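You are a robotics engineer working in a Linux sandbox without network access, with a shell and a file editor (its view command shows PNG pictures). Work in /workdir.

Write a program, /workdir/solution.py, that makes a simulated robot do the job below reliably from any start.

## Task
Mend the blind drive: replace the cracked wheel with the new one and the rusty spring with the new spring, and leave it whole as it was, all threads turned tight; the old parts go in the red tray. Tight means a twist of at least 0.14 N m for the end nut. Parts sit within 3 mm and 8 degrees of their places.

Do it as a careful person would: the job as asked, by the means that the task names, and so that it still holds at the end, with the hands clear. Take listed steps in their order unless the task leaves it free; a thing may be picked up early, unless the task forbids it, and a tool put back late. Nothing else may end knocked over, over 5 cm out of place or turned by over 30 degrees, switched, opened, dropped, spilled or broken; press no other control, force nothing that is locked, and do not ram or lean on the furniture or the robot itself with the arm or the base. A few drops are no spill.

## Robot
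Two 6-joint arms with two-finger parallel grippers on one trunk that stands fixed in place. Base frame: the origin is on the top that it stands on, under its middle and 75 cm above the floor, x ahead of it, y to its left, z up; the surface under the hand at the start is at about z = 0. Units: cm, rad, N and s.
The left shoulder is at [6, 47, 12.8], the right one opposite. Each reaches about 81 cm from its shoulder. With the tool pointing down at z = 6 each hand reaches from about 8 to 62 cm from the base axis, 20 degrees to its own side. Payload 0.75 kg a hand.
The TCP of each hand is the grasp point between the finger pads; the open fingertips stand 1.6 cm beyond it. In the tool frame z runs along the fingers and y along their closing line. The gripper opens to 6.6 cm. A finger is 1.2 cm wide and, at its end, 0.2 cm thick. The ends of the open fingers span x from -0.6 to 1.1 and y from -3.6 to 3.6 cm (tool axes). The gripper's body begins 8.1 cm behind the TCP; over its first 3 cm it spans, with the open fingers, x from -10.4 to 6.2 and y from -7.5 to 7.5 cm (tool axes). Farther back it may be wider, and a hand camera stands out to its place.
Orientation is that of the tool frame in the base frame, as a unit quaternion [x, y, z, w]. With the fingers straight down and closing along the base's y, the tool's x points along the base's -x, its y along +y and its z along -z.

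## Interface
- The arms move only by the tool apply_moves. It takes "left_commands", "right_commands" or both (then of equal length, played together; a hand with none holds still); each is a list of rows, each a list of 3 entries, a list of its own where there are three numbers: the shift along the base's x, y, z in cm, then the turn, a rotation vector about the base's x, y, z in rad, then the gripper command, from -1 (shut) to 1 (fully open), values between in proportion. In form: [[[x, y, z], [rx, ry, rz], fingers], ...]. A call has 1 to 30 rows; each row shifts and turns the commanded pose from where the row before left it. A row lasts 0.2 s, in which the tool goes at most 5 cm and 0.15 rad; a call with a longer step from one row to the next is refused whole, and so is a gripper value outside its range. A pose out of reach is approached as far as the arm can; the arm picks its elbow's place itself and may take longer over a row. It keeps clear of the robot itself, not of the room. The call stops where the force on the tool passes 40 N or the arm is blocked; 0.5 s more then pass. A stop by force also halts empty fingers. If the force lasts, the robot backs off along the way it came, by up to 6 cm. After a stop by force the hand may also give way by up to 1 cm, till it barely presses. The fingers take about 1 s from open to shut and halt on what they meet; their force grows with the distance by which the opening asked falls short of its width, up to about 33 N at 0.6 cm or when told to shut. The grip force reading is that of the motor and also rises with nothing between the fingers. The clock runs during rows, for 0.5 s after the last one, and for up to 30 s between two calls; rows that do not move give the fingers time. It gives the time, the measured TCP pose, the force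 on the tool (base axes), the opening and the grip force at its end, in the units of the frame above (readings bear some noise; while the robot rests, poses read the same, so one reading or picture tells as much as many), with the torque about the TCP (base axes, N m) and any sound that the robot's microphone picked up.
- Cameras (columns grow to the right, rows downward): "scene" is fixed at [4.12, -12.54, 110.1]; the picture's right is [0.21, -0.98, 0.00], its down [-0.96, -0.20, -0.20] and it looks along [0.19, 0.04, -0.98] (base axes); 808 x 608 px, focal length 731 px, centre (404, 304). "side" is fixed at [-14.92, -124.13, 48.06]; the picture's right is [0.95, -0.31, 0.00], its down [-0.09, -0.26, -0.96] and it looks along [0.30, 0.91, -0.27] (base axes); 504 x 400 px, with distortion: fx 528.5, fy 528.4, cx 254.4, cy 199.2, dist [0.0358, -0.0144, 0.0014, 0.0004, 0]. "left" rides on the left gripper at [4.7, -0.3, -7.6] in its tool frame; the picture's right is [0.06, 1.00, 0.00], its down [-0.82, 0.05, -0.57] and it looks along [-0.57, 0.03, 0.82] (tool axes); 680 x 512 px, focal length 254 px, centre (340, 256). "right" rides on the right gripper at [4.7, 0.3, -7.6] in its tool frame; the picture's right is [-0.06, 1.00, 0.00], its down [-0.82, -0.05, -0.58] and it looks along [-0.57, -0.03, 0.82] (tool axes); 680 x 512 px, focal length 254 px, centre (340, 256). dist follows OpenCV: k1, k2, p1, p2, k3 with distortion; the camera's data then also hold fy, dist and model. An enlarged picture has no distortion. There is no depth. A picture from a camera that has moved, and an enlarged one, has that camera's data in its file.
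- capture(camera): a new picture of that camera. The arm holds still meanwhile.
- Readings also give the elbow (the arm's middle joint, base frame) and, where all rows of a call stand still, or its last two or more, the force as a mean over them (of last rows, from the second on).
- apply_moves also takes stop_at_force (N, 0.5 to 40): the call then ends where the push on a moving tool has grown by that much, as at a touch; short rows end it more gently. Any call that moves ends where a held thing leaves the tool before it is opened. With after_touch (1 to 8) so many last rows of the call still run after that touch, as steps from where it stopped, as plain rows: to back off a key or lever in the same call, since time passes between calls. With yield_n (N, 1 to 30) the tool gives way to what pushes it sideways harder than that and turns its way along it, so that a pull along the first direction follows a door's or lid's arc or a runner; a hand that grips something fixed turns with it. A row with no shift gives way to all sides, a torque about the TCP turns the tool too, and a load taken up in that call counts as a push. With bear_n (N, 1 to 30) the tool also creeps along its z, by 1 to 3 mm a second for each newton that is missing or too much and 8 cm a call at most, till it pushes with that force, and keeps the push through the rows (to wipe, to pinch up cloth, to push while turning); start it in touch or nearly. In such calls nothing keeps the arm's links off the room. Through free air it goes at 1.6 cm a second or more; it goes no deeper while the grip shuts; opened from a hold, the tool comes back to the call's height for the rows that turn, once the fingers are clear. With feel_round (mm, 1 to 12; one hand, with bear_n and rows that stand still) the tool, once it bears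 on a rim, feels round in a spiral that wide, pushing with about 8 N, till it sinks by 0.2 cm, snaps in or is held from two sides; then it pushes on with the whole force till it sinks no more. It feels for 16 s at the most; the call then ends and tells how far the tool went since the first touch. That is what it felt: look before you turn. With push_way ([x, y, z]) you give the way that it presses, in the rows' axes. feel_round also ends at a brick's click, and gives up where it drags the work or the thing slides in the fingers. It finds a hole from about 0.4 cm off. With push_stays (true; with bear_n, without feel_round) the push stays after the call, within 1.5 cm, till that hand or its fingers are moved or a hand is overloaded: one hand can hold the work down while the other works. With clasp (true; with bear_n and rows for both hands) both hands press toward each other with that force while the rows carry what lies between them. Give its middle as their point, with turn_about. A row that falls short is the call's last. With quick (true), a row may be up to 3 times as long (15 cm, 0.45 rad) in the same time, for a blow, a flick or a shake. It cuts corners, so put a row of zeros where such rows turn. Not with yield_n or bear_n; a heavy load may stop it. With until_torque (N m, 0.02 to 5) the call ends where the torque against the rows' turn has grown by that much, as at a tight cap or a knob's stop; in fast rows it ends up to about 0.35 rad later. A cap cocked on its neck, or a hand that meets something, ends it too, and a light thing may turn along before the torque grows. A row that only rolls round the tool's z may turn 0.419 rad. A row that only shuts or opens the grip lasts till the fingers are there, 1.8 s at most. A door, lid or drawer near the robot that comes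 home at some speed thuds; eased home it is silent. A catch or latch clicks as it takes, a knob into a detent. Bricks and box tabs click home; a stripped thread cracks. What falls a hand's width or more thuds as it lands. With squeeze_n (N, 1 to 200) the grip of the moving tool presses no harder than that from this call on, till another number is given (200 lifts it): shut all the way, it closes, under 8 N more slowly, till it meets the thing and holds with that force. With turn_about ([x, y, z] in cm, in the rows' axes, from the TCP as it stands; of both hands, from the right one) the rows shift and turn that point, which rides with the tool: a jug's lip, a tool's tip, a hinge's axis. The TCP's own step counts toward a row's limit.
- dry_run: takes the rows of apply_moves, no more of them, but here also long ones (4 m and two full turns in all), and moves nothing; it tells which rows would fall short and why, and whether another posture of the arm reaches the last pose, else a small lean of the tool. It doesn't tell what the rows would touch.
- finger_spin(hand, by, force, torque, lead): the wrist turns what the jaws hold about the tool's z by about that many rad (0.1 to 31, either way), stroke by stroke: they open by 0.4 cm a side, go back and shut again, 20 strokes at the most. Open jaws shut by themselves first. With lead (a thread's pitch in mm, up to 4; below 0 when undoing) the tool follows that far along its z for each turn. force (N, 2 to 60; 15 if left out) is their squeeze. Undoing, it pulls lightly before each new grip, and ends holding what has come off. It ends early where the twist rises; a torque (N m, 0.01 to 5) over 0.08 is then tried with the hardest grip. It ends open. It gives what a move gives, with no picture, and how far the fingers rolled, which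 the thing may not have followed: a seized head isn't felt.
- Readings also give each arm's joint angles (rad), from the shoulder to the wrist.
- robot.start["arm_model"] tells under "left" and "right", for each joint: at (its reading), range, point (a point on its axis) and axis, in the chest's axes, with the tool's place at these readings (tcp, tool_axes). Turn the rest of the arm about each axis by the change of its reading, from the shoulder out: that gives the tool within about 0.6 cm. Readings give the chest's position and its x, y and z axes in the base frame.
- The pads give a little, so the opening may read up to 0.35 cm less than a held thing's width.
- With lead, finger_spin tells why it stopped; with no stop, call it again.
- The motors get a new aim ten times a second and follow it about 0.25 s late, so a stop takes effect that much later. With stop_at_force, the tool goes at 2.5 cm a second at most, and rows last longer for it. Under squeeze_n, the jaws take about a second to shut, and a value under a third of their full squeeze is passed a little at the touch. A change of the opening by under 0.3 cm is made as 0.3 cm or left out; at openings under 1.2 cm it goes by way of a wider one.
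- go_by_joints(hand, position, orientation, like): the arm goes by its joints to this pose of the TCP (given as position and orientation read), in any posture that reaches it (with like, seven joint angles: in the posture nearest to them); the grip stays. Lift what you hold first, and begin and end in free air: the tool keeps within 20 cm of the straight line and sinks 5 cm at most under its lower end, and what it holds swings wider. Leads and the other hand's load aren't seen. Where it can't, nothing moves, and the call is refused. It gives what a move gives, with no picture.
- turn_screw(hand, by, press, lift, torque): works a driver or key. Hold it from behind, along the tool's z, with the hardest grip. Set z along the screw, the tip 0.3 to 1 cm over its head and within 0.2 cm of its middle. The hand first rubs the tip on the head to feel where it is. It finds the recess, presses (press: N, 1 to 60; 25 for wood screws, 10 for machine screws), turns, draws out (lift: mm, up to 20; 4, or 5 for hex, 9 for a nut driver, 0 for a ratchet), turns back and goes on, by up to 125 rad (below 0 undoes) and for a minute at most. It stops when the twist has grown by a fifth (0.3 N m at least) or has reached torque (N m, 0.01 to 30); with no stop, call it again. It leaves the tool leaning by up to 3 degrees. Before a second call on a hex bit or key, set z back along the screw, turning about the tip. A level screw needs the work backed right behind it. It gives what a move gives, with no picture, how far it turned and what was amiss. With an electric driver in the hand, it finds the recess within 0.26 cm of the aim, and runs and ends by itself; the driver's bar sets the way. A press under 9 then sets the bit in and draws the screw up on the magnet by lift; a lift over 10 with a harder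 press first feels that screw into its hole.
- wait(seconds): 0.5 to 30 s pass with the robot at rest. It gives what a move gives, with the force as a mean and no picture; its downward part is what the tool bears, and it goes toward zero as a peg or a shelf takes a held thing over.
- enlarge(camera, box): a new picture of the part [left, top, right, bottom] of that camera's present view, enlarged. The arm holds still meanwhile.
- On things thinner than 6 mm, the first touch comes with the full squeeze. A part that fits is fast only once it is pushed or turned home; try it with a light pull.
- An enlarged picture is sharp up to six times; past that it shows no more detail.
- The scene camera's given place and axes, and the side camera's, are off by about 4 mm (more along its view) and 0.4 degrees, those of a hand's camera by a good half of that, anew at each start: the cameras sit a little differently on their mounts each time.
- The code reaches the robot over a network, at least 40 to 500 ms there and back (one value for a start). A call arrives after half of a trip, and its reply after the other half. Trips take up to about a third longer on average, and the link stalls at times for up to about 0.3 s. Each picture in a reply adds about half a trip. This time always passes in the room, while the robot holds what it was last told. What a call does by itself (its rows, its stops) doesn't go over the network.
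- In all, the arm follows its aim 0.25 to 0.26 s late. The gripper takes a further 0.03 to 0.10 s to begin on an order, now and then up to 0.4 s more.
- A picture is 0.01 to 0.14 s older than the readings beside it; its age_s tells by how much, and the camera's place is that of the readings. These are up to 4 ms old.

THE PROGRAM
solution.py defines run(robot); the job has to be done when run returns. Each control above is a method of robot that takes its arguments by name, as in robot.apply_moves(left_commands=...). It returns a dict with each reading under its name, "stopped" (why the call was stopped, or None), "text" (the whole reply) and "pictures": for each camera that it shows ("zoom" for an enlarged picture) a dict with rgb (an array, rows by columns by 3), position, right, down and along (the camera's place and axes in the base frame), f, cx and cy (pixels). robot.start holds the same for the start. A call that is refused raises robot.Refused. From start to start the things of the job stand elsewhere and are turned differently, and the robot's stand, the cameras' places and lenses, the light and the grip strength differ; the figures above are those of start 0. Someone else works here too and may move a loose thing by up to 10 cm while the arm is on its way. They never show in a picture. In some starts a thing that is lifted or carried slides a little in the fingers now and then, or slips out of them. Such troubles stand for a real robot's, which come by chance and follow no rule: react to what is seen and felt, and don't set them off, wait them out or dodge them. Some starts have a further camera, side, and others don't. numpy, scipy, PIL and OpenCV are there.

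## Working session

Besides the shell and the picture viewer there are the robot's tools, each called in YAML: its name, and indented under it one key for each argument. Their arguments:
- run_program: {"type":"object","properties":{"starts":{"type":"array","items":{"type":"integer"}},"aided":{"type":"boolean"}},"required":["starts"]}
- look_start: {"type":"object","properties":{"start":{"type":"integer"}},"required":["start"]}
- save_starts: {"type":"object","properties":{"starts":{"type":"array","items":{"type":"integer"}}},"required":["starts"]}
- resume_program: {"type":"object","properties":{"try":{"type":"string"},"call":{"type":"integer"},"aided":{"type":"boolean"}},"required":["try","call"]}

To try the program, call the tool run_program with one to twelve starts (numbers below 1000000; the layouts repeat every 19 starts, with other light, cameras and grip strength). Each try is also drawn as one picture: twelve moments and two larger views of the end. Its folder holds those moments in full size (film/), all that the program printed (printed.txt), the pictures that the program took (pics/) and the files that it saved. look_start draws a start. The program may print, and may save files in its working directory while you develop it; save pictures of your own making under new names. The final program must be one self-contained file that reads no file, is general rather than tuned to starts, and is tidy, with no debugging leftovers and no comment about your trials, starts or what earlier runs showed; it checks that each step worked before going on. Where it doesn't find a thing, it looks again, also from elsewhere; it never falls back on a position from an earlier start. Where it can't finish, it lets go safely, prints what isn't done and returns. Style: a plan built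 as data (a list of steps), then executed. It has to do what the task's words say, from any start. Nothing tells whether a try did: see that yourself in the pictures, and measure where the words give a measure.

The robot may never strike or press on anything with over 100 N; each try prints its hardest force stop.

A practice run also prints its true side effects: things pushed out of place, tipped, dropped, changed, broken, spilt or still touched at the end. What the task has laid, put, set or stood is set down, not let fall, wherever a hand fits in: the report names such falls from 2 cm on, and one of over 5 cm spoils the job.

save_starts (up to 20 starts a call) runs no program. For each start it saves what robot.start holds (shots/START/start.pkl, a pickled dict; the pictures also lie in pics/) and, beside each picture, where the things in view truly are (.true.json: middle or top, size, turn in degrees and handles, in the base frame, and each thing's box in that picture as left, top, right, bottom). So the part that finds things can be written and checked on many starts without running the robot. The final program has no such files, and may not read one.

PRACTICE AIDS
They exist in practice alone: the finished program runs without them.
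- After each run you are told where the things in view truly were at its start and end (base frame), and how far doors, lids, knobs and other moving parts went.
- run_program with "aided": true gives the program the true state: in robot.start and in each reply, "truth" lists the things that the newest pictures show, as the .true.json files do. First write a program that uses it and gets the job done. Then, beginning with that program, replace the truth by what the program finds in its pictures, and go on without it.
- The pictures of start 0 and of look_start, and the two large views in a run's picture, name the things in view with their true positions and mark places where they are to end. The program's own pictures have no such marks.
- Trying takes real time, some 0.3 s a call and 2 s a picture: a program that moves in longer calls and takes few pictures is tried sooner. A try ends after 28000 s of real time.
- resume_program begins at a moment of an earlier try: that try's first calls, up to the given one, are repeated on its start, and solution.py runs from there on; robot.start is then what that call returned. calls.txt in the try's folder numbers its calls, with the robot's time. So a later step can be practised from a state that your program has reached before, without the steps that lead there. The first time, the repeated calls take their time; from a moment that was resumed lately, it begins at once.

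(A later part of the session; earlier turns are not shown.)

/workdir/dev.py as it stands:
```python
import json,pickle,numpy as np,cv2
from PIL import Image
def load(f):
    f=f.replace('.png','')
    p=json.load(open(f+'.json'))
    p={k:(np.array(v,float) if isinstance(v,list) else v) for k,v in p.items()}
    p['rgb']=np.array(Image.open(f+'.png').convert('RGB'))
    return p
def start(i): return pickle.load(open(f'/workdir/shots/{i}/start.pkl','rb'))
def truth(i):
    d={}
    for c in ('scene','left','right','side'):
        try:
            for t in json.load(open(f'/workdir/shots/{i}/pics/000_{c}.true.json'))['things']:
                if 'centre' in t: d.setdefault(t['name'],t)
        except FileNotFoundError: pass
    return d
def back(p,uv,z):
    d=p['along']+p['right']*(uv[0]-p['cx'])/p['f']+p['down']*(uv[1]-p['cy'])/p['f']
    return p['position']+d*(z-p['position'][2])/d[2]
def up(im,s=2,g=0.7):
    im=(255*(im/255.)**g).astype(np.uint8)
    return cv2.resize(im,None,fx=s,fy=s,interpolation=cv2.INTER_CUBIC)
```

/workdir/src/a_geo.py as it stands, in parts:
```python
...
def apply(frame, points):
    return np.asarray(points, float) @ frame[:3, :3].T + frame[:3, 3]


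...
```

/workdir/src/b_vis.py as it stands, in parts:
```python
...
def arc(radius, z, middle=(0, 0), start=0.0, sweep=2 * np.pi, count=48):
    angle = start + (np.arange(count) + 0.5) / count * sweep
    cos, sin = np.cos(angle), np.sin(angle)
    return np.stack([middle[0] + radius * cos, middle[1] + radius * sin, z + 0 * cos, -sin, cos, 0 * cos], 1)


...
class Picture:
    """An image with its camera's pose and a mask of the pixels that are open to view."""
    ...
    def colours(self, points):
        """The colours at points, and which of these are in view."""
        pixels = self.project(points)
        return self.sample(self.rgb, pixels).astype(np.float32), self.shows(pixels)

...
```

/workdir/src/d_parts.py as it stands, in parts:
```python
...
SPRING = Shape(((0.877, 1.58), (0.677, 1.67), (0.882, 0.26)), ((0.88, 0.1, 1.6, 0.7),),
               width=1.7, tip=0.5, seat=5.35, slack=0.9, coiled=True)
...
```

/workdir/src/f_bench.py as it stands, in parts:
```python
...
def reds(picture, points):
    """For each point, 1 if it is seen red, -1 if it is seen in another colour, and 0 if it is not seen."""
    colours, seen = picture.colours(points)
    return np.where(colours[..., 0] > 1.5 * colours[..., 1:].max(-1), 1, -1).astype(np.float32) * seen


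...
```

```bash
cd /workdir && cat src/c_block.py src/d_parts.py src/h_plan.py build.py devkit.py
```

```text
# ---------------------------------------------------------------- shapes

MAT = 0.6                           # thickness of the mat
PIN_TOP, PIN_STEP = 10.28, 8.4      # the pin is threaded and thinner between these heights
FINGER_END = 1.63                   # how far the fingertips stand beyond the TCP
FULL_OPENING = 6.6


def guard_outline(_eye):
    return np.vstack([arc(2.844, 3.914, count=120), arc(2.5, 3.914, count=120)])


def plate_edges():
    """Edges of the steel bracket on the block and of the chain guard."""
    edges = [line((-2.2, -3.594, 2.46), (2.2, -3.594, 2.46), 0.2), guard_outline(None)[::3]]
    edges += [line((-3.6, y, 4.458), (3.6, y, 4.458)) for y in (4.125, 4.389)]
    for side in (-1, 1):
        x = 3.587 * side
        edges += [line((x, -2.2, 2.46), (x, -0.9, 2.46), 0.15), line((x, 0.9, 2.46), (x, 4.1, 2.46), 0.2),
                  line((x, 4.125, 2.6), (x, 4.125, 4.5), 0.2),
                  arc(1.444, 2.46, (2.143 * side, -2.15), (side - 3) * np.pi / 4, np.pi / 2, 10),
                  line((5.776 * side, -0.8, 2.428), (5.776 * side, 0.8, 2.428), 0.12)]
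        edges += [line((3.7 * side, y, 2.428), (5.72 * side, y, 2.428), 0.15) for y in (-0.795, 0.795)]
    return np.vstack(edges + [arc(0.304, PIN_TOP, count=20)])


def block_outline(tubes):
    """Outline of the block, less what the tubes (radius, low, high) on its pin hide."""
    fixed, half, height, rounding = plate_edges(), (7.0, 5.0), 2.19, 0.254

    def outline(eye):
        edges = [fixed]
        for axis in (0, 1):
            for side in (-1, 1):
                outside = side * eye[axis] > half[axis]
                middle = np.array([half[axis] - rounding, rounding if outside else height - rounding])
                out, z = middle + rounding * unit(np.array([side * eye[axis], eye[2]]) - middle)[::-1] * [1, -1]
                ends = [(side * out, end, z) if axis == 0 else (end, side * out, z)
                        for end in (0.4 - half[1 - axis], half[1 - axis] - 0.4)]
                edges.append(line(*ends, 0.4))
        edges = np.vstack(edges)
        points = edges[:, :3]
        hidden = behind_box(eye, points, (-3.57, 4.2, 2.2), (3.57, 4.35, 4.37))
        for tube in [(2.75, 2.5, 3.9, 2.65), (0.55, 2.5, 8.7), *tubes]:
            hidden |= behind_tube(eye, points, *tube)
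        return edges[~hidden]

    return outline


BLOCK_BODIES = [corners((-7, -5, 0), (7, 5, 2.5)), corners((-3.6, -3, 2), (3.6, 4.4, 4.5)),
                corners((-1.8, -1.8, 4), (1.8, 1.8, PIN_TOP))]
BLOCK_POINTS = np.vstack([grid(np.linspace(-7, 7, 11), np.linspace(-5, 5, 8)).reshape(-1, 3) + [0, 0, 2.4],
                          line((-3.6, 4.3, 4.5), (3.6, 4.3, 4.5), 1)[:, :3], arc(2.85, 4, count=12)[:, :3],
                          *[arc(1.5, z, count=8)[:, :3] for z in (6, 8, PIN_TOP)]])
TRAY_HALF, TRAY_FLOOR, TRAY_RIM = np.array([6.5, 5.0]), 0.4, 2.2
TRAY_POINTS = np.array([point for point in grid(*np.linspace(0.3 - TRAY_HALF, TRAY_HALF - 0.3, 11).T).reshape(-1, 3)
                        if (abs(point[:2]) > TRAY_HALF - 0.4).any()]) + [0, 0, TRAY_RIM]
TRUNK_POINTS = np.vstack([arc(5.5 if z < 12 else 2.5, z, count=16)[:, :3] for z in range(2, 40, 2)])

# Sharp edges of the open finger on the tool's +y side, and the corners of its whole body.
FINGER_EDGES = [((0.83, 3.3, 1.628), (-0.116, 3.3, 1.632), 0.08), ((-0.116, 3.3, 1.632), (-1.204, 3.295, -4.8), 0.25),
                ((0.458, 3.308, -0.521), (-0.557, 3.312, -5.76), 0.25),
                ((0.458, 3.308, -0.521), (1.599, 3.298, -4.69), 0.25),
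                ((0.934, 3.598, 1.3), (2.356, 4.793, -4.2), 0.25)]
FINGER_BODY = np.array([(0.95, 3.25, 1.72), (-0.2, 3.25, 1.72), (0.95, 3.65, 1.72), (-1.3, 3.25, -4.8),
                        (2.5, 3.25, -4.2), (2.5, 5.0, -4.2), (-1.3, 7.0, -4.8), (2.5, 7.0, -4.8)])


def finger_outline(_eye):
    return np.vstack([line(np.multiply(start, mirror), np.multiply(end, mirror), step)
                      for mirror in ((1, 1, 1), (1, -1, 1)) for start, end, step in FINGER_EDGES])


def finger_bodies(opening):
    body = FINGER_BODY - [0, (FULL_OPENING - opening) / 2, 0]
    return [body, body * [1, -1, 1]]


def gripper_boxes(opening):
    """Boxes, by their opposite corners in the tool's frame, that hold the fingers and the gripper's body."""
    slices = [(-0.7, 1.3, 1.0, 0.3, FINGER_END), (-0.9, 1.8, 2.0, -1.5, 0.3), (-1.3, 2.5, 4.0, -8.1, -1.5)]
    return [((back, -opening / 2 - side, root), (front, opening / 2 + side, end))
            for back, front, side, root, end in slices] + [((-10.4, -7.5, -20), (6.2, 7.5, -8.1))]
@dataclass(frozen=True)
class Shape:
    """A round part. All heights but the seat's are above its underside."""
    rings: tuple                    # sharp edges: radius, height and, if lobed, the lobes' depth
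    tubes: tuple                    # solids: radius, low, high, bore
    width: float                    # between the fingers
    tip: float                      # height of the fingertips when it is held
    seat: float                     # height of its underside on the pin
    slack: float = 0.4              # if the pin seems to stop it within this much of its seat, it is there
    smooth: bool = True             # its walls have straight flanks
    coiled: bool = False            # its many like edges hide its tilt, and its place in the fingers
    run: float = 0.0                # how far it rises from its seat till it is off its thread

    @property
    def radius(self):
        return max(ring[0] for ring in self.rings)

    @property
    def height(self):
        return max(tube[2] for tube in self.tubes)

    @property
    def lobed(self):
        return any(len(ring) > 2 for ring in self.rings)

    @property
    def hold(self):
        """Height of the TCP when it is held."""
        return self.tip + FINGER_END

    @property
    def landing(self):
        """Height at which it comes to rest when it is slid down the pin."""
        return self.seat + self.run

    def grasp(self, lean):
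        """The hand's pose on it, leaning about the fingers' closing line."""
        pivot = shift(z=self.tip + 0.3 + 0.6 * abs(lean))
        return pivot @ pose(rot([0, lean, 0])) @ pointing_down((0, 0, FINGER_END - 0.3), 0)

    def rims(self, margin=0.0):
        return np.vstack([arc(self.radius + margin, z, count=12)[:, :3] for z in (-margin, self.height + margin)])

    def tubes_at(self, z):
        return [(radius, low + z, high + z, bore) for radius, low, high, bore in self.tubes]

    def outline(self, others=()):
        """Its outline, less what it hides of itself and what other tubes on its axis hide."""
        rings = [arc(*ring, count=60) if len(ring) == 2 else lobes(*ring) for ring in self.rings]

        def outline(eye):
            sides = [flanks(eye, radius + 0.02, low, high) for radius, low, high, _ in self.tubes if self.smooth]
            edges = np.vstack(rings + sides)
            hidden = np.any([behind_tube(eye, edges[:, :3], *tube) for tube in [*self.tubes, *others]], 0)
            return edges[~hidden]

        return outline

    def skin(self, eye):
        """Points on the wall that faces the eye and on the top."""
        radius, low, high, bore = self.tubes[-1]
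        facing = np.arctan2(eye[1], eye[0]) - 1
        walls = [arc(radius, z, start=facing, sweep=2, count=12) for z in np.linspace(low, high, 6)[1:-1]]
        return np.vstack(walls + [arc((radius + bore) / 2, high, count=24)])[:, :3]


WHEEL = Shape(((1.347, 2.6), (0.633, 2.6), (2.397, 1.0), (2.396, 0.054), (1.396, 1.135)),
              ((2.38, 0, 1, 0), (1.33, 1, 2.6, 0.63)), width=2.7, tip=1.35, seat=2.8, slack=1.5)
SPRING = Shape(((0.877, 1.58), (0.677, 1.67), (0.882, 0.26)), ((0.88, 0.1, 1.6, 0.7),),
               width=1.7, tip=0.5, seat=5.35, slack=0.9, coiled=True)
ADAPTER = Shape(((1.768, 3.5), (0.647, 3.5), (1.809, -0.02)), ((1.76, 0, 3.5, 0.65),),
                width=3.5, tip=2.0, seat=4.12, slack=0.7, smooth=False)
COLLAR = Shape(((1.254, 0.9), (1.299, 0.823), (0.706, 0.89), (0.626, 0.805), (1.298, 0.03), (0.625, 0.07)),
               ((1.28, 0.06, 0.82, 0.64),), width=2.5, tip=0.25, seat=7.64)
NUT = Shape(((0.429, 1.4), (1.313, 1.415, 0.075), (1.408, 0.085, 0.08)), ((1.25, 0, 1.4, 0.43),),
            width=2.7, tip=0.15, seat=8.62, smooth=False, run=0.76)
BARE_PIN = [(0.6, 0, PIN_STEP, 0), (0.42, PIN_STEP, PIN_TOP, 0), (2.85, 2.5, 3.95, 2.5)]

# Name, shape, whether it is brown or yellow, whether it is on the pin at first; from the bottom up.
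PARTS = [('cracked wheel', WHEEL, True, True), ('new wheel', WHEEL, False, False),
         ('rusty spring', SPRING, True, True), ('new spring', SPRING, False, False),
         ('tube adapter', ADAPTER, False, True), ('brass collar', COLLAR, True, True), ('end nut', NUT, False, True)]
# ---------------------------------------------------------------- the job

PLAN = [
    ('end nut', 'table', 'undo the end nut and lay it aside'),
    ('brass collar', 'table', 'lay the brass collar aside'),
    ('tube adapter', 'table', 'lay the tube adapter aside'),
    ('rusty spring', 'tray', 'put the rusty spring in the tray'),
    ('cracked wheel', 'tray', 'put the cracked wheel in the tray'),
    ('new wheel', 'pin', 'fit the new wheel'),
    ('new spring', 'pin', 'fit the new spring'),
    ('tube adapter', 'pin', 'put the tube adapter back'),
    ('brass collar', 'pin', 'put the brass collar back'),
    ('end nut', 'pin', 'put the end nut back'),
    ('end nut', 'tight', 'turn the end nut tight'),
]


def run(robot):
    fitter = Fitter(robot)
    for number, (name, goal, _) in enumerate(PLAN):
        try:
            fitter.carry_out(fitter.parts[name], goal)
        except Trouble as trouble:
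            print(f"{trouble}. Not done: {'; '.join(words for _, _, words in PLAN[number:])}.")
            break
    else:
        print('The blind drive is mended.')
    try:
        fitter.stand_back()
    except (Trouble, robot.Refused) as trouble:
        print(f'The hands are not clear: {trouble}.')
import sys,glob
fs=sys.argv[1:] or sorted(glob.glob('/workdir/src/[a-y]_*.py'))
src='\n\n'.join(open(f).read().rstrip('\n')+'\n' for f in fs)
open('/workdir/solution.py','w').write(src)
compile(src,'solution.py','exec')
import pickle,os,time
np.set_printoptions(suppress=True,linewidth=200,precision=2)
def things(x):
    if isinstance(x,dict):
        if 'name' in x and 'centre' in x: yield x
        else:
            for v in x.values(): yield from things(v)
    elif isinstance(x,(list,tuple)):
        for v in x: yield from things(v)
class Recorder:
    def __init__(s,robot,first=0):
        s.robot,s.start,s.Refused,s.n,s.log,s.t=robot,robot.start,robot.Refused,first,[],0
    def __getattr__(s,name):
        if name.startswith('__') or name=='robot': raise AttributeError(name)
        def call(**k):
            r=getattr(s.robot,name)(**k); s.n+=1; s.t=r.get('time_s',s.t); s.last=r if 'stopped' in r and 'left_opening' in r else getattr(s,'last',None)
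            s.log.append((s.n,name,k,{a:b for a,b in r.items() if a!='pictures'}))
            with open('log.pkl','ab') as f: pickle.dump(s.log[-1],f)
            if r.get('truth') and name in('capture','enlarge'): trace('      truth',' | '.join('%s %s y%.0f t%.0f'%(t['name'].split()[-1] if t['name'][0] not in 'nr' else t['name'][0]+t['name'].split()[-1],np.round(t['centre'],1).tolist(),t['yaw'],t['tilt']) for t in {t['name']:t for t in things(r['truth'])}.values() if t['name'].split()[-1] in('block','guard','wheel','spring','adapter','collar','nut')))
            if r.get('stopped'): trace('   STOP',r['stopped'])
            return r
        return call
    def __reduce__(s): return (dict,())
DEV=dict(views=0,robot=None,quiet=False)
def say(*a):
    r=DEV['robot']; print('[%d %.0fs]'%(r.n,r.t),*a,file=open('said.txt','a'))
def trace(*a):
    with open('trace.txt','a') as f: print('[%d]'%DEV['robot'].n,*a,file=f)
def keep(tag,pic,**more):
    DEV['views']+=1
    pickle.dump(dict(tag=tag,jpg=cv2.imencode('.png',pic.rgb)[1],focal=pic.focal,centre=pic.centre,camera=pic.camera,open=cv2.imencode('.png',pic.open)[1],call=DEV['robot'].n,**more),open('v%03d.pkl'%DEV['views'],'wb'))
class _P(pickle.Pickler):
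    def reducer_override(s,o):
        if isinstance(o,type) and globals().get(o.__name__) is o and o.__module__ not in('builtins','numpy') and not o.__module__.startswith(('scipy','itertools')): return (eval,('CLASSES[%r]'%o.__name__,))
        if isinstance(o,Picture): return (eval,("CLASSES['Picture'](CLASSES['np'].zeros((%d,%d,3),'uint8'),%r,%r,CLASSES['np'].array(%r))"%(*o.rgb.shape[:2],o.focal,o.centre.tolist(),o.camera.tolist()),))
        if isinstance(o,Shape): return (eval,('CLASSES[%r]'%[k for k in('WHEEL','SPRING','ADAPTER','COLLAR','NUT') if globals()[k] is o][0],))
        return NotImplemented
def save(fitter):
    _P(open('s%d.pkl'%fitter.robot.n,'wb')).dump(dict(F=fitter))
def restore(path,robot=None):
    import builtins; builtins.CLASSES=globals(); S=pickle.load(open(path,'rb'))
    if robot is None: return S
    F=S['F']; F.robot=DEV['robot']=Recorder(robot,int(path.split('/s')[-1][:-4]))
    for a in F.arms: a.robot=F.robot
    d=os.path.dirname(path)
    for o,n in [(F,'scene')]+[(a,a.side) for a in F.arms]:
        if not isinstance(getattr(o,'lens',None),Lens):
            import json,types; from PIL import Image
            shot=dict(robot.start['pictures'].get(n) or robot.capture(camera=n)['pictures'][n],rgb=np.array(Image.open(d+f'/pics/000_{n}.png').convert('RGB')))
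            o.lens=Lens(types.SimpleNamespace(start=dict(pictures={n:shot})),n)
        o.lens.robot=F.robot
    return F
MM=np.array([10,10,10,57.3,57.3,57.3])
def hook(cls,name):
    def deco(f):
        old=getattr(cls,name); setattr(cls,name,lambda s,*a,**k:f(old,s,*a,**k)); return f
    return deco
@hook(Arm,'move')
def _(old,a,*g,**k):
    try: old(a,*g,**k)
    finally: trace(a.side[0],'move',g[-1][:3,3],'' if k.get('free',True) else 'touch','miss',(gap(a.hand,g[-1])*MM).round(1),'F',np.array(a.robot.last[a.side+'_wrist_force']).round(),'open',a.opening)
@hook(Arm,'roll')
def _(old,a,angle,*g,**k):
    h=a.hand; r=old(a,angle,*g,**k); trace(a.side[0],'roll %.2f'%angle,'to %.3f'%a.joints[5],'went',(gap(a.hand,h)*10)[:3].round(1),'twist %.3f'%a.twist,'F',np.array(a.robot.last[a.side+'_wrist_force']).round(),'open',a.opening,r); return r
@hook(Arm,'set_fingers')
def _(old,a,*g,**k):
    old(a,*g,**k); trace(a.side[0],'fingers',g,a.opening)
@hook(Picture,'lock')
def _(old,p,outline,guesses,*a):
    f=old(p,outline,guesses,*a)
    if DEV['robot'] is not None and outline is not finger_outline:
        import sys; who=sys._getframe(2); who=who.f_back if who.f_code.co_name=='best_fit' else who; part=who.f_locals.get('part'); tag=(part.name+' '+who.f_back.f_code.co_name) if part else 'block'
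        g=min(guesses,key=lambda g:norm(step_between(g,f.pose)*[1,1,1,9,9,9]))
        trace('   see',tag,'%.2f %d'%(f.support,f.count),'at',f.pose[:3,3],'tilt',np.degrees(f.pose[:2,2]).round(1),'off',(gap(f.pose@shift(z=0 if part else 10),g@shift(z=0 if part else 10))*MM).round(1))
        keep(tag,p,pose=f.pose,guesses=guesses,edges=outline(p.eye(f.pose)),support=f.support)
    return f
@hook(Picture,'fit')
def _(old,p,outline,guess,*a):
    f=old(p,outline,guess,*a)
    if outline is guard_outline and DEV['robot'] is not None:
        trace('   see guard %.2f %d'%(f.support,f.count),(gap(f.pose,guess)*MM).round(1)); keep('guard',p,pose=f.pose,edges=outline(None),support=f.support)
    return f
@hook(Fitter,'advance')
def _(old,F,part,goal):
    save(F); trace('=====',part.name,part.place,'->',goal); say(part.name,part.place,'->',goal); old(F,part,goal)
@hook(Bench,'note_tray')
def _(old,F,p):
    r=old(F,p); trace('   tray',r,F.tray[:3,3],np.degrees(rotvec(F.tray[:3,:3])[2]).round()); keep('tray',p,pose=F.tray,edges=np.c_[TRAY_POINTS,np.tile([1,0,0],(len(TRAY_POINTS),1))],support=r); return r
@hook(Bench,'free_spot')
def _(old,F,*a):
    r=old(F,*a); trace('   spot',r); return r
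@hook(Bench,'__init__')
def _(old,F,robot):
    DEV['robot']=None; old(F,Recorder(robot)); DEV['robot']=F.robot
@hook(Fitter,'recover')
def _(old,F):
    trace('===== recover'); old(F)
```

```bash
cd /workdir && cat src/e_arm.py; cat lib.py; cat show.py
```

```text
# ---------------------------------------------------------------- one arm

CRUISE = 16.5                       # height of the TCP at which any held part clears the pin
ROLL_LIMIT = 2.95
WRIST = np.array([0, 0, 20.0])      # from the TCP of a lowered hand to its wrist
REACH, NEAREST = 58.8, 18.5         # of the wrist from the shoulder, and from the shoulder's axis
INWARD_LIMIT = 1.33                 # how far the shoulder turns toward the trunk
LEEWAY = 1.2                        # how far the arm can go beyond what is planned with
BASE_RADIUS = 13.3                  # of the space round an arm's base that these corners of its hand stay out of
HAND_CORNERS = np.vstack([corners((0, -3.3, 0), (0, 3.3, 0)), corners((-1.3, -4.8, -4.8), (2, 4.8, -4.8)),
                          (4.5, 0, -10)])


class Trouble(Exception):
    """A step did not work out."""


class Arm:
    """Moves a hand to true poses in spite of soft, sticking joints and offset readings.

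    Each joint rests below its aim by a sag and follows it only outside a band of friction.
    Both are learnt on the way, and every aim is set ahead by them.
    """

    def __init__(self, robot, side):
        self.robot, self.side = robot, side
        self.chain = Chain(robot.start, side)
        self.shoulder = self.chain.points[1]
        self.inward = -np.sign(self.shoulder[1])
        self.offsets = np.zeros(6)                  # true joint angles less the read ones
        self.sag = np.array([0, -17, -8, 0, -2, 0]) * 1e-3
        self.band = np.array([6, 10.5, 8, 2, 2, 5]) * 1e-3
        self.play_cover = np.diag(np.array([1, 5, 4, 2, 3, 2, 1.5, 2.5, 2, 1, 1, 2]) * 1e-3) ** 2
        self.aim = None                             # commanded joint angles, while they are known
        self.asked = FULL_OPENING                   # commanded opening
        self.load = None                            # the part in the fingers
        self.note(robot.start)
        self.lens = Lens(robot, side)
        picture = self.lens.first
        self.told_mount = inv(picture.camera) @ self.hand
        fingers = picture.lock(finger_outline, [self.hand @ shift(z=z) for z in (-0.4, 0, 0.4)], 0.8,
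                               (0.5, 0.5, 0.5, 0.004, 0.004, 0.004), (30, 30))
        self.mount = inv(picture.camera) @ (fingers.pose if fingers.support > 0.6 else self.hand)

    def note(self, reply):
        reading = {key[len(self.side) + 1:]: value for key, value in reply.items() if key.startswith(self.side + '_')}
        read = pose(Rotation.from_quat(reading['orientation']).as_matrix(), reading['position'])
        self.joints = self.chain.solve(read, self.chain.joints_of(reading['joint angles']))
        self.opening, self.elbow = reading['opening'], np.array(reading['elbow'])
        self.twist, self.upthrust = read[:3, 2] @ reading['wrist_torque'], reading['wrist_force'][2]
        return reply

    @property
    def hand(self):
        return self.chain.place(self.joints + self.offsets)

    @property
    def camera(self):
        return self.hand @ inv(self.mount)

    def bodies(self):
        """Corners of boxes round the arm's links and its gripper."""
        cube = corners((-4, -4, -4), (4, 4, 4))
        pivots = [self.shoulder, self.elbow, apply(self.hand, -WRIST)]
        links = [np.vstack([start + cube, end + cube]) for start, end in zip(pivots, pivots[1:])]
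        return links + [apply(self.hand, corners(*box)) for box in gripper_boxes(self.opening)]

    def bearing(self, wrists):
        """Distance from the shoulder's axis and inward angle of wrist places, each with its limit."""
        x, y, z = np.moveaxis(wrists - self.shoulder, -1, 0)
        radius = np.hypot(x, y)
        return (radius, np.sqrt(np.maximum(REACH ** 2 - z ** 2, 0)),
                np.arctan2(self.inward * y, x), INWARD_LIMIT + self.offsets[0] - LEEWAY / radius)

    def spare(self, wrists):
        """How far these places of the wrist lie within the arm's range."""
        radius, reach, angle, limit = self.bearing(wrists)
        return np.min([reach - radius, radius - NEAREST, (limit - angle) * radius], 0)

    def spare_for(self, hand):
        """How far a hand pose lies within the arm's range and clear of its base."""
        from_base = norm((apply(hand, HAND_CORNERS) - self.shoulder)[:, :2], axis=1).min()
        return min(self.spare(apply(hand, -WRIST)), from_base - BASE_RADIUS)

    def raised(self, hand, height, margin=0.0):
        """A hand pose at another height, drawn sideways into the arm's range."""
        hand = shift(z=height - hand[2, 3]) @ hand
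        wrist = apply(hand, -WRIST)
        radius, reach, angle, limit = self.bearing(wrist)
        radius = np.clip(radius, NEAREST, reach - margin)
        return shift(*(self.polar(radius, min(angle, limit)) - wrist)[:2]) @ hand

    def polar(self, radius, angle, height=0.0):
        return np.r_[self.shoulder[:2] + radius * np.array([np.cos(angle), self.inward * np.sin(angle)]), height]

    def facing(self, place, roll=0.0):
        """The lowered hand at a place, with its wrist rolled this far."""
        away = place - self.shoulder
        return pointing_down(place, np.arctan2(away[1], away[0]) + roll)

    def joints_for(self, goal, near):
        """Read joint angles that truly give the goal, the wrist's roll kept within its range."""
        change = goal[:3, :3].T @ self.chain.place(near + self.offsets)[:3, :3]
        unroll = np.arctan2(change[1, 0] - change[0, 1], change[0, 0] + change[1, 1])
        joints = self.chain.solve(goal @ spin(unroll), near + self.offsets) - self.offsets
        joints[5] = np.clip((joints[5] + unroll + np.pi) % (2 * np.pi) - np.pi, -ROLL_LIMIT, ROLL_LIMIT)
        return joints

    def take_charge(self):
        """If the arm's aim is not known, give it an absolute one from which rows can be reckoned."""
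        if self.aim is None:
            goal = self.chain.place(self.joints + self.sag)
            self.note(self.robot.go_by_joints(hand=self.side, position=goal[:3, 3].tolist(),
                                              orientation=Rotation.from_matrix(goal[:3, :3]).as_quat().tolist()))
            self.aim = self.chain.solve(goal, self.joints)

    def play(self, steps, **options):
        """Play shifts and turns as rows. Gives the reason if they were stopped, and then the aim is not known."""
        aim, self.aim = self.aim, None
        grip = min(2 * self.asked / FULL_OPENING - 1, 1)
        rows = [[step[:3], step[3:], grip] for step in np.round(steps, 6).tolist()]
        for first in range(0, len(rows), 30):
            reply = self.note(self.robot.apply_moves(**{self.side + '_commands': rows[first:first + 30]}, **options))
            if reply['stopped']:
                return reply['stopped']
        self.aim = aim

    def steps_to(self, aims, turn_a_row=0.145):
        """Shifts and turns that take the aim through sets of joint angles."""
        frames = [self.chain.place(self.aim)]
        for aim in aims:
            way = self.chain.forward(aim)[1] @ (aim - self.aim)
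            count = int(max(norm(way[:3]) / 4.5, norm(way[3:]) / turn_a_row)) + 1
            frames += [self.chain.place(joints) for joints in np.linspace(self.aim, aim, count + 1)[1:]]
            self.aim = aim
        return [gap(to, start) for start, to in zip(frames, frames[1:])]

    def move(self, *goals, pace=3.0, free=True):
        """Go through the goals in straight lines, by about pace cm a row. Not free: in touch with something."""
        self.take_charge()
        start = joints = self.joints
        push = np.clip(self.aim - joints - self.sag, -self.band, self.band)
        run, aims = np.zeros(6), []
        for goal in goals:
            if self.spare(apply(goal, -WRIST)) < -LEEWAY:
                raise Trouble(f'the {self.side} arm does not reach so far')
            first, last = joints, self.joints_for(goal, joints)
            ends = [self.chain.place(np.r_[(end + self.offsets)[:5], 0]) for end in (first, last)]
            way = gap(*ends)
            count = int(1.3 * max(norm(way[:3]) / pace, norm(way[3:]) / 0.11, abs(last - first)[5] / 0.11)) + 1
            for share in np.arange(1, count + 1) / count:
                share -= 0.05 * np.sin(2 * np.pi * share)
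                ahead = self.chain.solve(between(*ends, share), np.r_[(joints + self.offsets)[:5], 0]) - self.offsets
                ahead[5] = first[5] + (last - first)[5] * share
                step, joints = ahead - joints, ahead
                run = np.where(run * step > 0, run + step, step)
                push = np.clip(push + 10 * step, -self.band, self.band)
                aims.append(joints + self.sag + push)
        stopped = self.play(self.steps_to(aims + aims[-1:]))
        if stopped or norm(self.hand[:3, 3] - goals[-1][:3, 3]) > 2:
            self.aim = None
            raise Trouble(f"the {self.side} arm was stopped: {stopped or 'it fell short'}")
        if free:
            self.learn_play(start, push, run)

    def learn_play(self, start, push, run):
        travel = norm((self.joints - start)[1:3])
        self.play_cover += np.diag(np.r_[np.array([0, 1, 1, 0, 0.3, 0]) * 0.015 * travel + 0.0007, [0.0003] * 6]) ** 2
        way, lag = np.sign(push), self.aim - self.joints
        surprise = lag - self.sag - way * self.band
        went = (abs(run) > 0.01) | ((self.joints - start) * way > 0.0015) | (surprise * way > 0)
        slid = went & (abs(push) >= self.band)
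        if slid.any():
            spread = inv(self.chain.forward(self.joints)[1]) * [0.02, 0.02, 0.02, 0.003, 0.003, 0.003]
            noise = (spread @ spread.T + 0.0007 ** 2 * np.eye(6))[slid][:, slid]
            play, self.play_cover = kalman(np.r_[self.sag, self.band], self.play_cover,
                                           np.hstack([np.eye(6), np.diag(way)])[slid], surprise[slid], noise)
            self.sag, self.band = play[:6], np.clip(play[6:], 0.0005, 0.03)
        self.sag = np.clip(self.sag, lag - self.band - 0.003, lag + self.band + 0.003)

    def travel(self, goal):
        """Go to a pose, by way of the cruising height unless it is near."""
        way = gap(goal, self.hand)
        far = norm(way[:2]) > 2 or norm(way[3:]) > 0.6
        low_ends = [end for end in (self.hand, goal) if far and end[2, 3] < CRUISE - 0.3]
        self.move(*[self.raised(end, CRUISE) for end in low_ends], goal)

    def approach(self, goal, heights):
        """Come down on a pose in ever shorter stages, each of which corrects the last."""
        stages = [shift(z=height) @ goal for height in heights]
        for stage in stages:
            self.move(stage, pace=0.8)
        for _ in range(3):
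            if norm((stages[-1] - self.hand)[:3, 3] * [1, 1, 0.6]) > 0.11:
                self.move(stages[-1])

    def touch_down(self, goal, depth):
        """Go down from a pose, by so much at most, till the hand is held up. Tells whether it was."""
        for below in np.arange(0, depth + 0.6, 0.3):
            self.move(shift(z=-below) @ goal, pace=0.5, free=False)
            if self.hand[2, 3] > goal[2, 3] - below + 0.33:
                self.ease()
                return True
        return False

    def ease(self):
        """Stop pushing: aim at where the arm is."""
        self.take_charge()
        self.play(self.steps_to([self.joints + self.sag]))

    def roll(self, angle, rise=0.0, turn_a_row=0.4, **options):
        """Roll the wrist while rising. Tells whether that was stopped."""
        self.take_charge()
        end = self.chain.solve(shift(z=rise) @ self.chain.place(self.aim), self.aim) + [0, 0, 0, 0, 0, angle]
        return bool(self.play(self.steps_to([end, end], turn_a_row), **options))

    def set_fingers(self, opening, **options):
        """Open to so many cm; 0 shuts."""
        self.asked = opening
        self.play(np.zeros((2, 6)), **options)

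    def look(self, points=None):
        """A picture from the hand's camera, enlarged to just show the points if any are given."""
        picture = self.lens.take(self.camera, points)
        self.joints = self.chain.solve(picture.camera @ self.told_mount, self.joints)
        picture.camera = self.camera
        return picture.without(*[apply(self.hand, body) for body in finger_bodies(self.opening)])

    def past_load(self, picture):
        """The picture less what the held part covers."""
        return picture.without(apply(self.hand @ self.load.pose, self.load.shape.rims(0.1))) if self.load else picture

    def look_past_load(self, points=None):
        return self.past_load(self.look(points))


class Calibration:
    """Keeps the block's pose, the joint offsets and the camera mounts in step with all views of the block."""

    def __init__(self, arms):
        self.arms, self.block = arms, None
        offsets, mount = np.radians([1.5, 1.5, 1.5, 4, 4, 3]), [0.04, 0.04, 0.05, 0.005, 0.005, 0.005]
        self.cover = np.diag(np.r_[0, 0, 0, np.tile(np.r_[offsets, mount], len(arms))] ** 2)
        self.last_joints = {arm.side: arm.joints for arm in arms}

    def doubt_block(self, distance, angle):
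        self.cover[:3, :3] += np.diag([distance, distance, angle]) ** 2

    def update(self, arm, fit):
        first = 3 + 12 * self.arms.index(arm)
        own, seen = np.r_[0:3, first:first + 12], inv(arm.camera) @ fit.pose
        travel = norm((arm.joints - self.last_joints[arm.side])[:5])
        self.last_joints[arm.side] = arm.joints
        self.cover[own[3:9], own[3:9]] += (0.0005 + 0.008 * travel) ** 2

        def varied(change):
            block = shift(*change[:2]) @ self.block @ spin(change[2])
            return block, arm.offsets + change[3:9], nudged(arm.mount, change[9:])

        def miss(change):
            block, offsets, mount = varied(change)
            return step_between(mount @ inv(arm.chain.place(arm.joints + offsets)) @ block, seen)

        noise = 4 * inv(fit.weight) + np.diag([0.01, 0.01, 0.02, 0.001, 0.001, 0.001]) ** 2
        change = np.zeros(len(self.cover))
        for _ in range(3):
            left, slope = miss(change[own]), np.zeros((6, len(change)))
            slope[:, own] = np.array([left - miss(change[own] + 1e-4 * axis) for axis in np.eye(15)]).T / 1e-4
            change, cover = kalman(0 * change, self.cover, slope, left + slope @ change, noise)
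        self.cover, self.block = cover, varied(change[own])[0]
        for each, step in zip(self.arms, change[3:].reshape(-1, 12)):
            each.offsets, each.mount = each.offsets + step[:6], nudged(each.mount, step[6:])
import glob,pickle,json,sys
for _f in sorted(glob.glob('/workdir/src/[a-y]_*.py')): exec(compile(open(_f).read(),_f,'exec'),globals())
from dev import start,truth,load,up
from PIL import Image
np.set_printoptions(suppress=True,linewidth=200,precision=3)
def draw(pic,outline,T,sc=1,g=0.7,col=(0,255,0),im=None):
    if im is None:
        im=(255*(pic.rgb/255.)**g).astype(np.uint8); im[...,2]=np.where(pic.open>0,im[...,2],np.minimum(im[...,2].astype(int)+50,255)); im=cv2.resize(im,None,fx=sc,fy=sc,interpolation=cv2.INTER_CUBIC)
    if outline is None: return im
    _,px,n=pic.trace(outline,T)
    if len(px)==0: return im
    o,s=pic.edges_across(px,n,2); ok=((abs(o)<1)&(s>1.5)).any(1)
    for u,k in zip(px,ok): cv2.circle(im,tuple(np.round(((u+.5)*sc-.5)*8).astype(int)),8,col if k else (255,0,0),-1,cv2.LINE_AA,3)
    return im
def sheet(ims,cols,out='/workdir/tmp/a.png',labels=None,scale=1):
    h=max(i.shape[0] for i in ims); w=max(i.shape[1] for i in ims); W=np.zeros((h*((len(ims)+cols-1)//cols),w*cols,3),np.uint8)
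    for k,i in enumerate(ims):
        i=np.ascontiguousarray(i)
        if labels: cv2.putText(i,str(labels[k]),(4,18),0,.6,(255,255,0),1,cv2.LINE_AA)
        W[h*(k//cols):h*(k//cols)+i.shape[0],w*(k%cols):w*(k%cols)+i.shape[1]]=i
    if scale!=1: W=cv2.resize(W,None,fx=scale,fy=scale,interpolation=cv2.INTER_AREA)
    Image.fromarray(W).save(out)
def views(run):
    out=[]
    for f in sorted(glob.glob((run if run[0]=='/' else f'/workdir/runs/{run}')+'/v*.pkl')):
        d=pickle.load(open(f,'rb')); d['file']=f[-7:-4]
        if 'jpg' in d: d['rgb']=cv2.imdecode(d['jpg'],1); d['pic']=Picture(d['rgb'],d['focal'],d['centre'],d['camera'],cv2.imdecode(d['open'],0))
        else: d['pic']=Picture(d['rgb'],d['focal'],d['centre'],d['camera']).without(*[apply(d['camera'],b) for b in d['blind']])
        out.append(d)
    return out
def g7(im): return (255*(im/255.)**.7).astype(np.uint8)

def tr(i,name): return [x for c in('scene','left','right','side') for x in json.load(open(f'/workdir/shots/{i}/pics/000_{c}.true.json'))['things'] if x['name']==name and 'centre' in x][0]
def trT(i,name):
    t=tr(i,name); return shift(*t['centre'][:2],t['foot_top_z'][0])@spin(np.radians(t['yaw']))
def scatter(x,y,c,title='',size=(640,520)):
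    im=np.full((size[1],size[0],3),255,np.uint8); x,y=np.asarray(x,float),np.asarray(y,float)
    def ax(v,n):
        lo,hi=v.min(),v.max(); st=10**np.floor(np.log10((hi-lo)/4)); st*=[1,2,5,10][np.searchsorted([1.2,2.5,6],(hi-lo)/8/st)]
        return (lambda u:(u-lo)/(hi-lo)*(n-70)+45),np.arange(np.ceil(lo/st),hi/st+1e-9)*st
    fx,tx=ax(x,size[0]); fy,ty=ax(y,size[1])
    for t in tx: cv2.line(im,(int(fx(t)),0),(int(fx(t)),size[1]-30),(225,)*3); cv2.putText(im,'%.3g'%t,(int(fx(t))-10,size[1]-12),0,.4,(0,0,0),1,cv2.LINE_AA)
    for t in ty: cv2.line(im,(35,size[1]-int(fy(t))),(size[0],size[1]-int(fy(t))),(225,)*3); cv2.putText(im,'%.3g'%t,(2,size[1]-int(fy(t))+4),0,.4,(0,0,0),1,cv2.LINE_AA)
    for u,v,k in zip(fx(x),fy(y),c): cv2.circle(im,(int(u),size[1]-int(v)),2,dict(g=(0,160,0),r=(230,0,0),b=(0,0,255),k=(0,0,0),y=(220,170,0))[k],-1,cv2.LINE_AA)
    cv2.putText(im,title,(50,14),0,.5,(0,0,0),1,cv2.LINE_AA); return im
# show.py run filter [cols scale] : views with their fitted outlines
import sys,re; from lib import *
V=[v for v in views(sys.argv[1]) if re.search(sys.argv[2],v['file']+' '+v['tag'])]
ims=[draw(v['pic'],lambda e:v['edges'],v['pose']) for v in V]
sheet(ims,int(sys.argv[3]) if len(sys.argv)>3 else 4,labels=['%s %s %.2f'%(v['file'],v['tag'],v['support']) for v in V],scale=float(sys.argv[4]) if len(sys.argv)>4 else .7); print(len(V))
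```

```bash
cd /workdir && cat > tmp/chk_ground.py <<'EOF'
import sys; sys.path.insert(0,'/workdir')
from lib import *
rows=[]
for run in sorted(glob.glob('/workdir/runs/02[1-5]_*')):
    for f in sorted(glob.glob(run+'/v*.pkl')):
        d=pickle.load(open(f,'rb'))
        if 'spring inspect' not in d['tag'] or d['support']<0.3: continue
        pic=Picture(cv2.imdecode(d['jpg'],1),d['focal'],d['centre'],d['camera'],cv2.imdecode(d['open'],0))
        ring=apply(d['pose'],arc(SPRING.radius+0.7,0)[:,:3])
        col,seen=pic.colours(ring)
        g=(np.log(col+15)@[-1,2,-1]>0.2)[seen].mean(); r=(reds(pic,ring)[seen]>0).mean()
        print(run[-14:],f[-7:-4],d['tag'][:12],'sup %.2f'%d['support'],'z %.2f'%d['pose'][2,3],'green %.2f red %.2f seen %.2f'%(g,r,seen.mean()),d['pose'][:2,3].round(1))
EOF
python3 tmp/chk_ground.py
```

```text
/021_start4997 040 rusty spring sup 0.66 z 0.60 green 0.90 red 0.00 seen 1.00 [33.3  0.8]
/021_start4997 043 rusty spring sup 0.77 z 0.55 green 1.00 red 0.00 seen 1.00 [32.9  0.2]
/021_start4997 045 rusty spring sup 0.65 z 1.09 green 0.00 red 1.00 seen 1.00 [ 19.5 -24.9]
/021_start4997 076 new spring i sup 0.57 z 0.76 green 0.85 red 0.00 seen 1.00 [25.  -0.6]
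/021_start4998 040 rusty spring sup 0.75 z 0.51 green 0.85 red 0.00 seen 1.00 [22.   0.2]
/021_start4998 043 rusty spring sup 0.69 z 0.85 green 0.90 red 0.00 seen 1.00 [21.6  0.1]
/021_start4998 045 rusty spring sup 0.58 z 1.25 green 0.00 red 0.94 seen 1.00 [25.7 -8. ]
/021_start4998 072 new spring i sup 0.71 z 0.39 green 0.88 red 0.00 seen 1.00 [29.6 19.4]
/021_start4999 044 rusty spring sup 0.70 z 0.49 green 0.94 red 0.00 seen 1.00 [26.5  3.6]
/021_start4999 047 rusty spring sup 0.63 z 0.87 green 0.85 red 0.00 seen 1.00 [25.8  3.5]
/021_start4999 049 rusty spring sup 0.65 z 1.27 green 0.00 red 0.92 seen 1.00 [ 24.  -14.1]
/021_start4999 086 new spring i sup 0.59 z 0.52 green 1.00 red 0.00 seen 1.00 [33.8 30. ]
/021_start5000 041 rusty spring sup 0.69 z 1.04 green 0.00 red 1.00 seen 1.00 [ 20.3 -23.2]
/021_start5000 070 new spring i sup 0.71 z 0.49 green 1.00 red 0.00 seen 1.00 [29.1 20.3]
/021_start5000 071 new spring i sup 0.67 z 0.37 green 1.00 red 0.00 seen 1.00 [37.   0.3]
/021_start5000 072 new spring i sup 0.75 z 0.40 green 0.92 red 0.00 seen 1.00 [36.9  0.4]
/021_start5001 041 rusty spring sup 0.67 z 0.95 green 0.00 red 1.00 seen 1.00 [ 24.7 -21.5]
/021_start5002 041 rusty spring sup 0.64 z 1.00 green 0.00 red 0.96 seen 1.00 [ 22.  -27.7]
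/021_start5002 070 new spring i sup 0.53 z 0.47 green 0.88 red 0.00 seen 1.00 [30.4 18.8]
/021_start5002 071 new spring i sup 0.54 z 0.41 green 0.98 red 0.00 seen 1.00 [19.8  8.1]
/021_start5002 072 new spring i sup 0.78 z 0.43 green 0.88 red 0.00 seen 1.00 [19.5  8.1]
/021_start5003 040 rusty spring sup 0.71 z 0.52 green 0.88 red 0.02 seen 1.00 [23.1 -5.4]
/021_start5003 043 rusty spring sup 0.71 z 0.60 green 0.85 red 0.00 seen 1.00 [24.  -5.4]
/021_start5003 045 rusty spring sup 0.61 z 1.03 green 0.00 red 0.92 seen 1.00 [ 27.7 -20.2]
/021_start5003 076 new spring i sup 0.58 z 0.39 green 0.88 red 0.00 seen 1.00 [36.9 25.7]
/021_start5004 043 rusty spring sup 0.74 z 0.85 green 1.00 red 0.00 seen 1.00 [29. -3.]
/021_start5004 045 rusty spring sup 0.65 z 1.03 green 0.00 red 1.00 seen 1.00 [ 24.7 -15.8]
/021_start5005 040 rusty spring sup 0.64 z 0.45 green 0.90 red 0.04 seen 1.00 [24.1 -7.4]
/021_start5005 043 rusty spring sup 0.71 z 0.59 green 0.79 red 0.00 seen 1.00 [23.8 -7.3]
/021_start5005 045 rusty spring sup 0.62 z 1.01 green 0.00 red 1.00 seen 1.00 [ 27.3 -16.1]
/021_start5005 072 new spring i sup 0.55 z 0.11 green 1.00 red 0.00 seen 1.00 [36.9 26.7]
/021_start5006 040 rusty spring sup 0.69 z 0.69 green 0.88 red 0.00 seen 1.00 [27.  -1.3]
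/021_start5006 043 rusty spring sup 0.66 z 0.61 green 1.00 red 0.00 seen 1.00 [27.  -1.4]
/021_start5006 045 rusty spring sup 0.61 z 1.04 green 0.00 red 1.00 seen 1.00 [ 25.5 -18.2]
/021_start5006 072 new spring i sup 0.71 z 0.43 green 1.00 red 0.00 seen 1.00 [33.8 26.1]
/021_start5007 041 rusty spring sup 0.69 z 0.98 green 0.00 red 0.96 seen 1.00 [ 23.5 -24.6]
/021_start5007 074 new spring i sup 0.68 z 0.37 green 0.85 red 0.00 seen 1.00 [35.8 18.1]
/021_start5007 075 new spring i sup 0.71 z 0.48 green 0.94 red 0.00 seen 1.00 [22.1  3.7]
/021_start5007 076 new spring i sup 0.75 z 0.36 green 0.88 red 0.00 seen 1.00 [22.4  3.9]
/021_start5008 042 rusty spring sup 0.73 z 0.48 green 0.92 red 0.00 seen 1.00 [30.4 -2.5]
/021_start5008 045 rusty spring sup 0.67 z 0.72 green 0.85 red 0.00 seen 1.00 [30.1 -2.5]
/021_start5008 047 rusty spring sup 0.64 z 1.08 green 0.00 red 0.94 seen 1.00 [ 27.3 -19.2]
/021_start5008 074 new spring i sup 0.60 z 0.15 green 0.81 red 0.00 seen 1.00 [34.6 20.1]
/025_start7600 040 rusty spring sup 0.72 z 0.53 green 0.92 red 0.00 seen 1.00 [34.2  0.5]
/025_start7600 043 rusty spring sup 0.72 z 0.61 green 1.00 red 0.00 seen 1.00 [34.   0.1]
/025_start7600 045 rusty spring sup 0.64 z 1.15 green 0.00 red 1.00 seen 1.00 [ 19.4 -24.7]
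/025_start7600 076 new spring i sup 0.62 z 0.59 green 1.00 red 0.00 seen 1.00 [25.3 -0.6]
/025_start7603 041 rusty spring sup 0.58 z 1.04 green 0.00 red 1.00 seen 1.00 [ 20.3 -23.5]
/025_start7603 074 new spring i sup 0.71 z 0.40 green 0.83 red 0.00 seen 1.00 [28.9 20.2]
/025_start7603 075 new spring i sup 0.71 z 0.46 green 0.90 red 0.00 seen 1.00 [35.9 -0.7]
/025_start7603 076 new spring i sup 0.68 z 0.46 green 0.88 red 0.00 seen 1.00 [35.7 -0.5]
/025_start7604 041 rusty spring sup 0.62 z 0.97 green 0.00 red 1.00 seen 1.00 [ 25.  -21.6]
/025_start7604 070 new spring i sup 0.76 z 0.48 green 0.92 red 0.00 seen 1.00 [31.8 23. ]
/025_start7604 071 new spring i sup 0.73 z 0.45 green 1.00 red 0.00 seen 1.00 [23.8  6.7]
/025_start7604 072 new spring i sup 0.65 z -0.08 green 0.79 red 0.00 seen 1.00 [23.3  7. ]
/025_start7604 075 new spring i sup 0.58 z -0.08 green 0.94 red 0.00 seen 1.00 [38.1 -3.5]
/025_start7604 076 new spring i sup 0.53 z -0.06 green 0.92 red 0.00 seen 1.00 [38.1 -3.5]
/025_start7607 040 rusty spring sup 0.69 z 0.45 green 0.92 red 0.00 seen 1.00 [28.8 -2.5]
/025_start7607 043 rusty spring sup 0.73 z 0.82 green 0.90 red 0.06 seen 1.00 [28.6 -2.5]
/025_start7607 045 rusty spring sup 0.60 z 1.21 green 0.00 red 1.00 seen 1.00 [ 24.7 -15.7]
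/025_start7607 072 new spring i sup 0.67 z 0.58 green 0.92 red 0.00 seen 1.00 [33.9 29.1]
/025_start7610 041 rusty spring sup 0.64 z 1.01 green 0.00 red 1.00 seen 1.00 [ 23.7 -24.6]
/025_start7610 070 new spring i sup 0.67 z 0.43 green 0.88 red 0.00 seen 1.00 [35.7 18.1]
/025_start7610 071 new spring i sup 0.77 z 0.44 green 0.98 red 0.00 seen 1.00 [33.7 -0.5]
/025_start7610 072 new spring i sup 0.68 z 0.47 green 0.85 red 0.00 seen 1.00 [34.2 -0. ]
/025_start7612 041 rusty spring sup 0.68 z 1.08 green 0.00 red 1.00 seen 1.00 [ 24.1 -20.9]
/025_start7612 071 new spring i sup 0.63 z 0.45 green 1.00 red 0.00 seen 1.00 [36.  25.3]
/025_start7612 072 new spring i sup 0.68 z 0.49 green 1.00 red 0.00 seen 1.00 [32.4  9.5]
/025_start7612 073 new spring i sup 0.65 z 0.14 green 0.79 red 0.00 seen 1.00 [32.2  9.7]
/025_start7612 074 new spring i sup 0.68 z -0.50 green 0.00 red 0.00 seen 1.00 [ 13.  -22.6]
/025_start7612 075 new spring i sup 0.65 z -0.45 green 0.00 red 0.00 seen 1.00 [ 13.  -22.6]
/025_start7613 040 rusty spring sup 0.74 z 0.58 green 0.88 red 0.04 seen 1.00 [21.7 -7.6]
/025_start7613 043 rusty spring sup 0.64 z 0.44 green 0.90 red 0.04 seen 1.00 [21.5 -7.6]
/025_start7613 045 rusty spring sup 0.60 z 0.70 green 0.00 red 1.00 seen 1.00 [ 19.1 -19.9]
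/025_start7613 072 new spring i sup 0.66 z 0.33 green 1.00 red 0.00 seen 1.00 [35.1 19.8]
/025_start7614 042 rusty spring sup 0.66 z 0.43 green 0.92 red 0.06 seen 1.00 [21.6 -7.4]
/025_start7614 045 rusty spring sup 0.64 z 0.68 green 1.00 red 0.00 seen 1.00 [ 16.8 -10. ]
/025_start7614 047 rusty spring sup 0.62 z 1.01 green 0.00 red 1.00 seen 1.00 [ 23.6 -24.7]
/025_start7614 074 new spring i sup 0.71 z 0.51 green 0.83 red 0.00 seen 1.00 [36.5 17.4]
/025_start7615 040 rusty spring sup 0.61 z 0.50 green 0.94 red 0.02 seen 1.00 [21.3 -1.2]
/025_start7615 045 rusty spring sup 0.47 z 0.74 green 0.77 red 0.19 seen 1.00 [17.6  7.9]
/025_start7615 047 rusty spring sup 0.56 z 0.67 green 0.77 red 0.15 seen 1.00 [17.6  8. ]
/025_start7615 049 rusty spring sup 0.65 z 0.81 green 0.00 red 1.00 seen 1.00 [ 19.6 -22.8]
/025_start7615 076 new spring i sup 0.71 z 0.49 green 0.88 red 0.00 seen 1.00 [28.2 21.6]
/025_start7616 040 rusty spring sup 0.71 z 0.37 green 0.90 red 0.00 seen 1.00 [26.1  4.2]
/025_start7616 043 rusty spring sup 0.75 z 0.61 green 1.00 red 0.00 seen 1.00 [25.6  3.7]
/025_start7616 045 rusty spring sup 0.68 z 1.10 green 0.00 red 1.00 seen 1.00 [ 17.7 -24.2]
/025_start7616 082 new spring i sup 0.63 z 0.27 green 0.88 red 0.00 seen 1.00 [32.6  5.6]
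/025_start7617 040 rusty spring sup 0.67 z 0.53 green 0.90 red 0.06 seen 1.00 [26.2 -4.5]
/025_start7617 043 rusty spring sup 0.76 z 0.59 green 1.00 red 0.00 seen 1.00 [25.4 -4.5]
/025_start7617 045 rusty spring sup 0.73 z 0.89 green 0.00 red 1.00 seen 1.00 [ 27.4 -19.6]
/025_start7617 072 new spring i sup 0.63 z 0.38 green 0.85 red 0.00 seen 1.00 [32.4 26.2]
/025_start7618 040 rusty spring sup 0.71 z 0.50 green 0.83 red 0.08 seen 1.00 [22.4 -8. ]
/025_start7618 043 rusty spring sup 0.75 z 0.63 green 0.90 red 0.00 seen 1.00 [22.8 -8. ]
/025_start7618 045 rusty spring sup 0.62 z 0.99 green 0.00 red 1.00 seen 1.00 [ 26.1 -16.9]
/025_start7618 072 new spring i sup 0.66 z 0.46 green 0.90 red 0.00 seen 1.00 [37.9  9.3]
```

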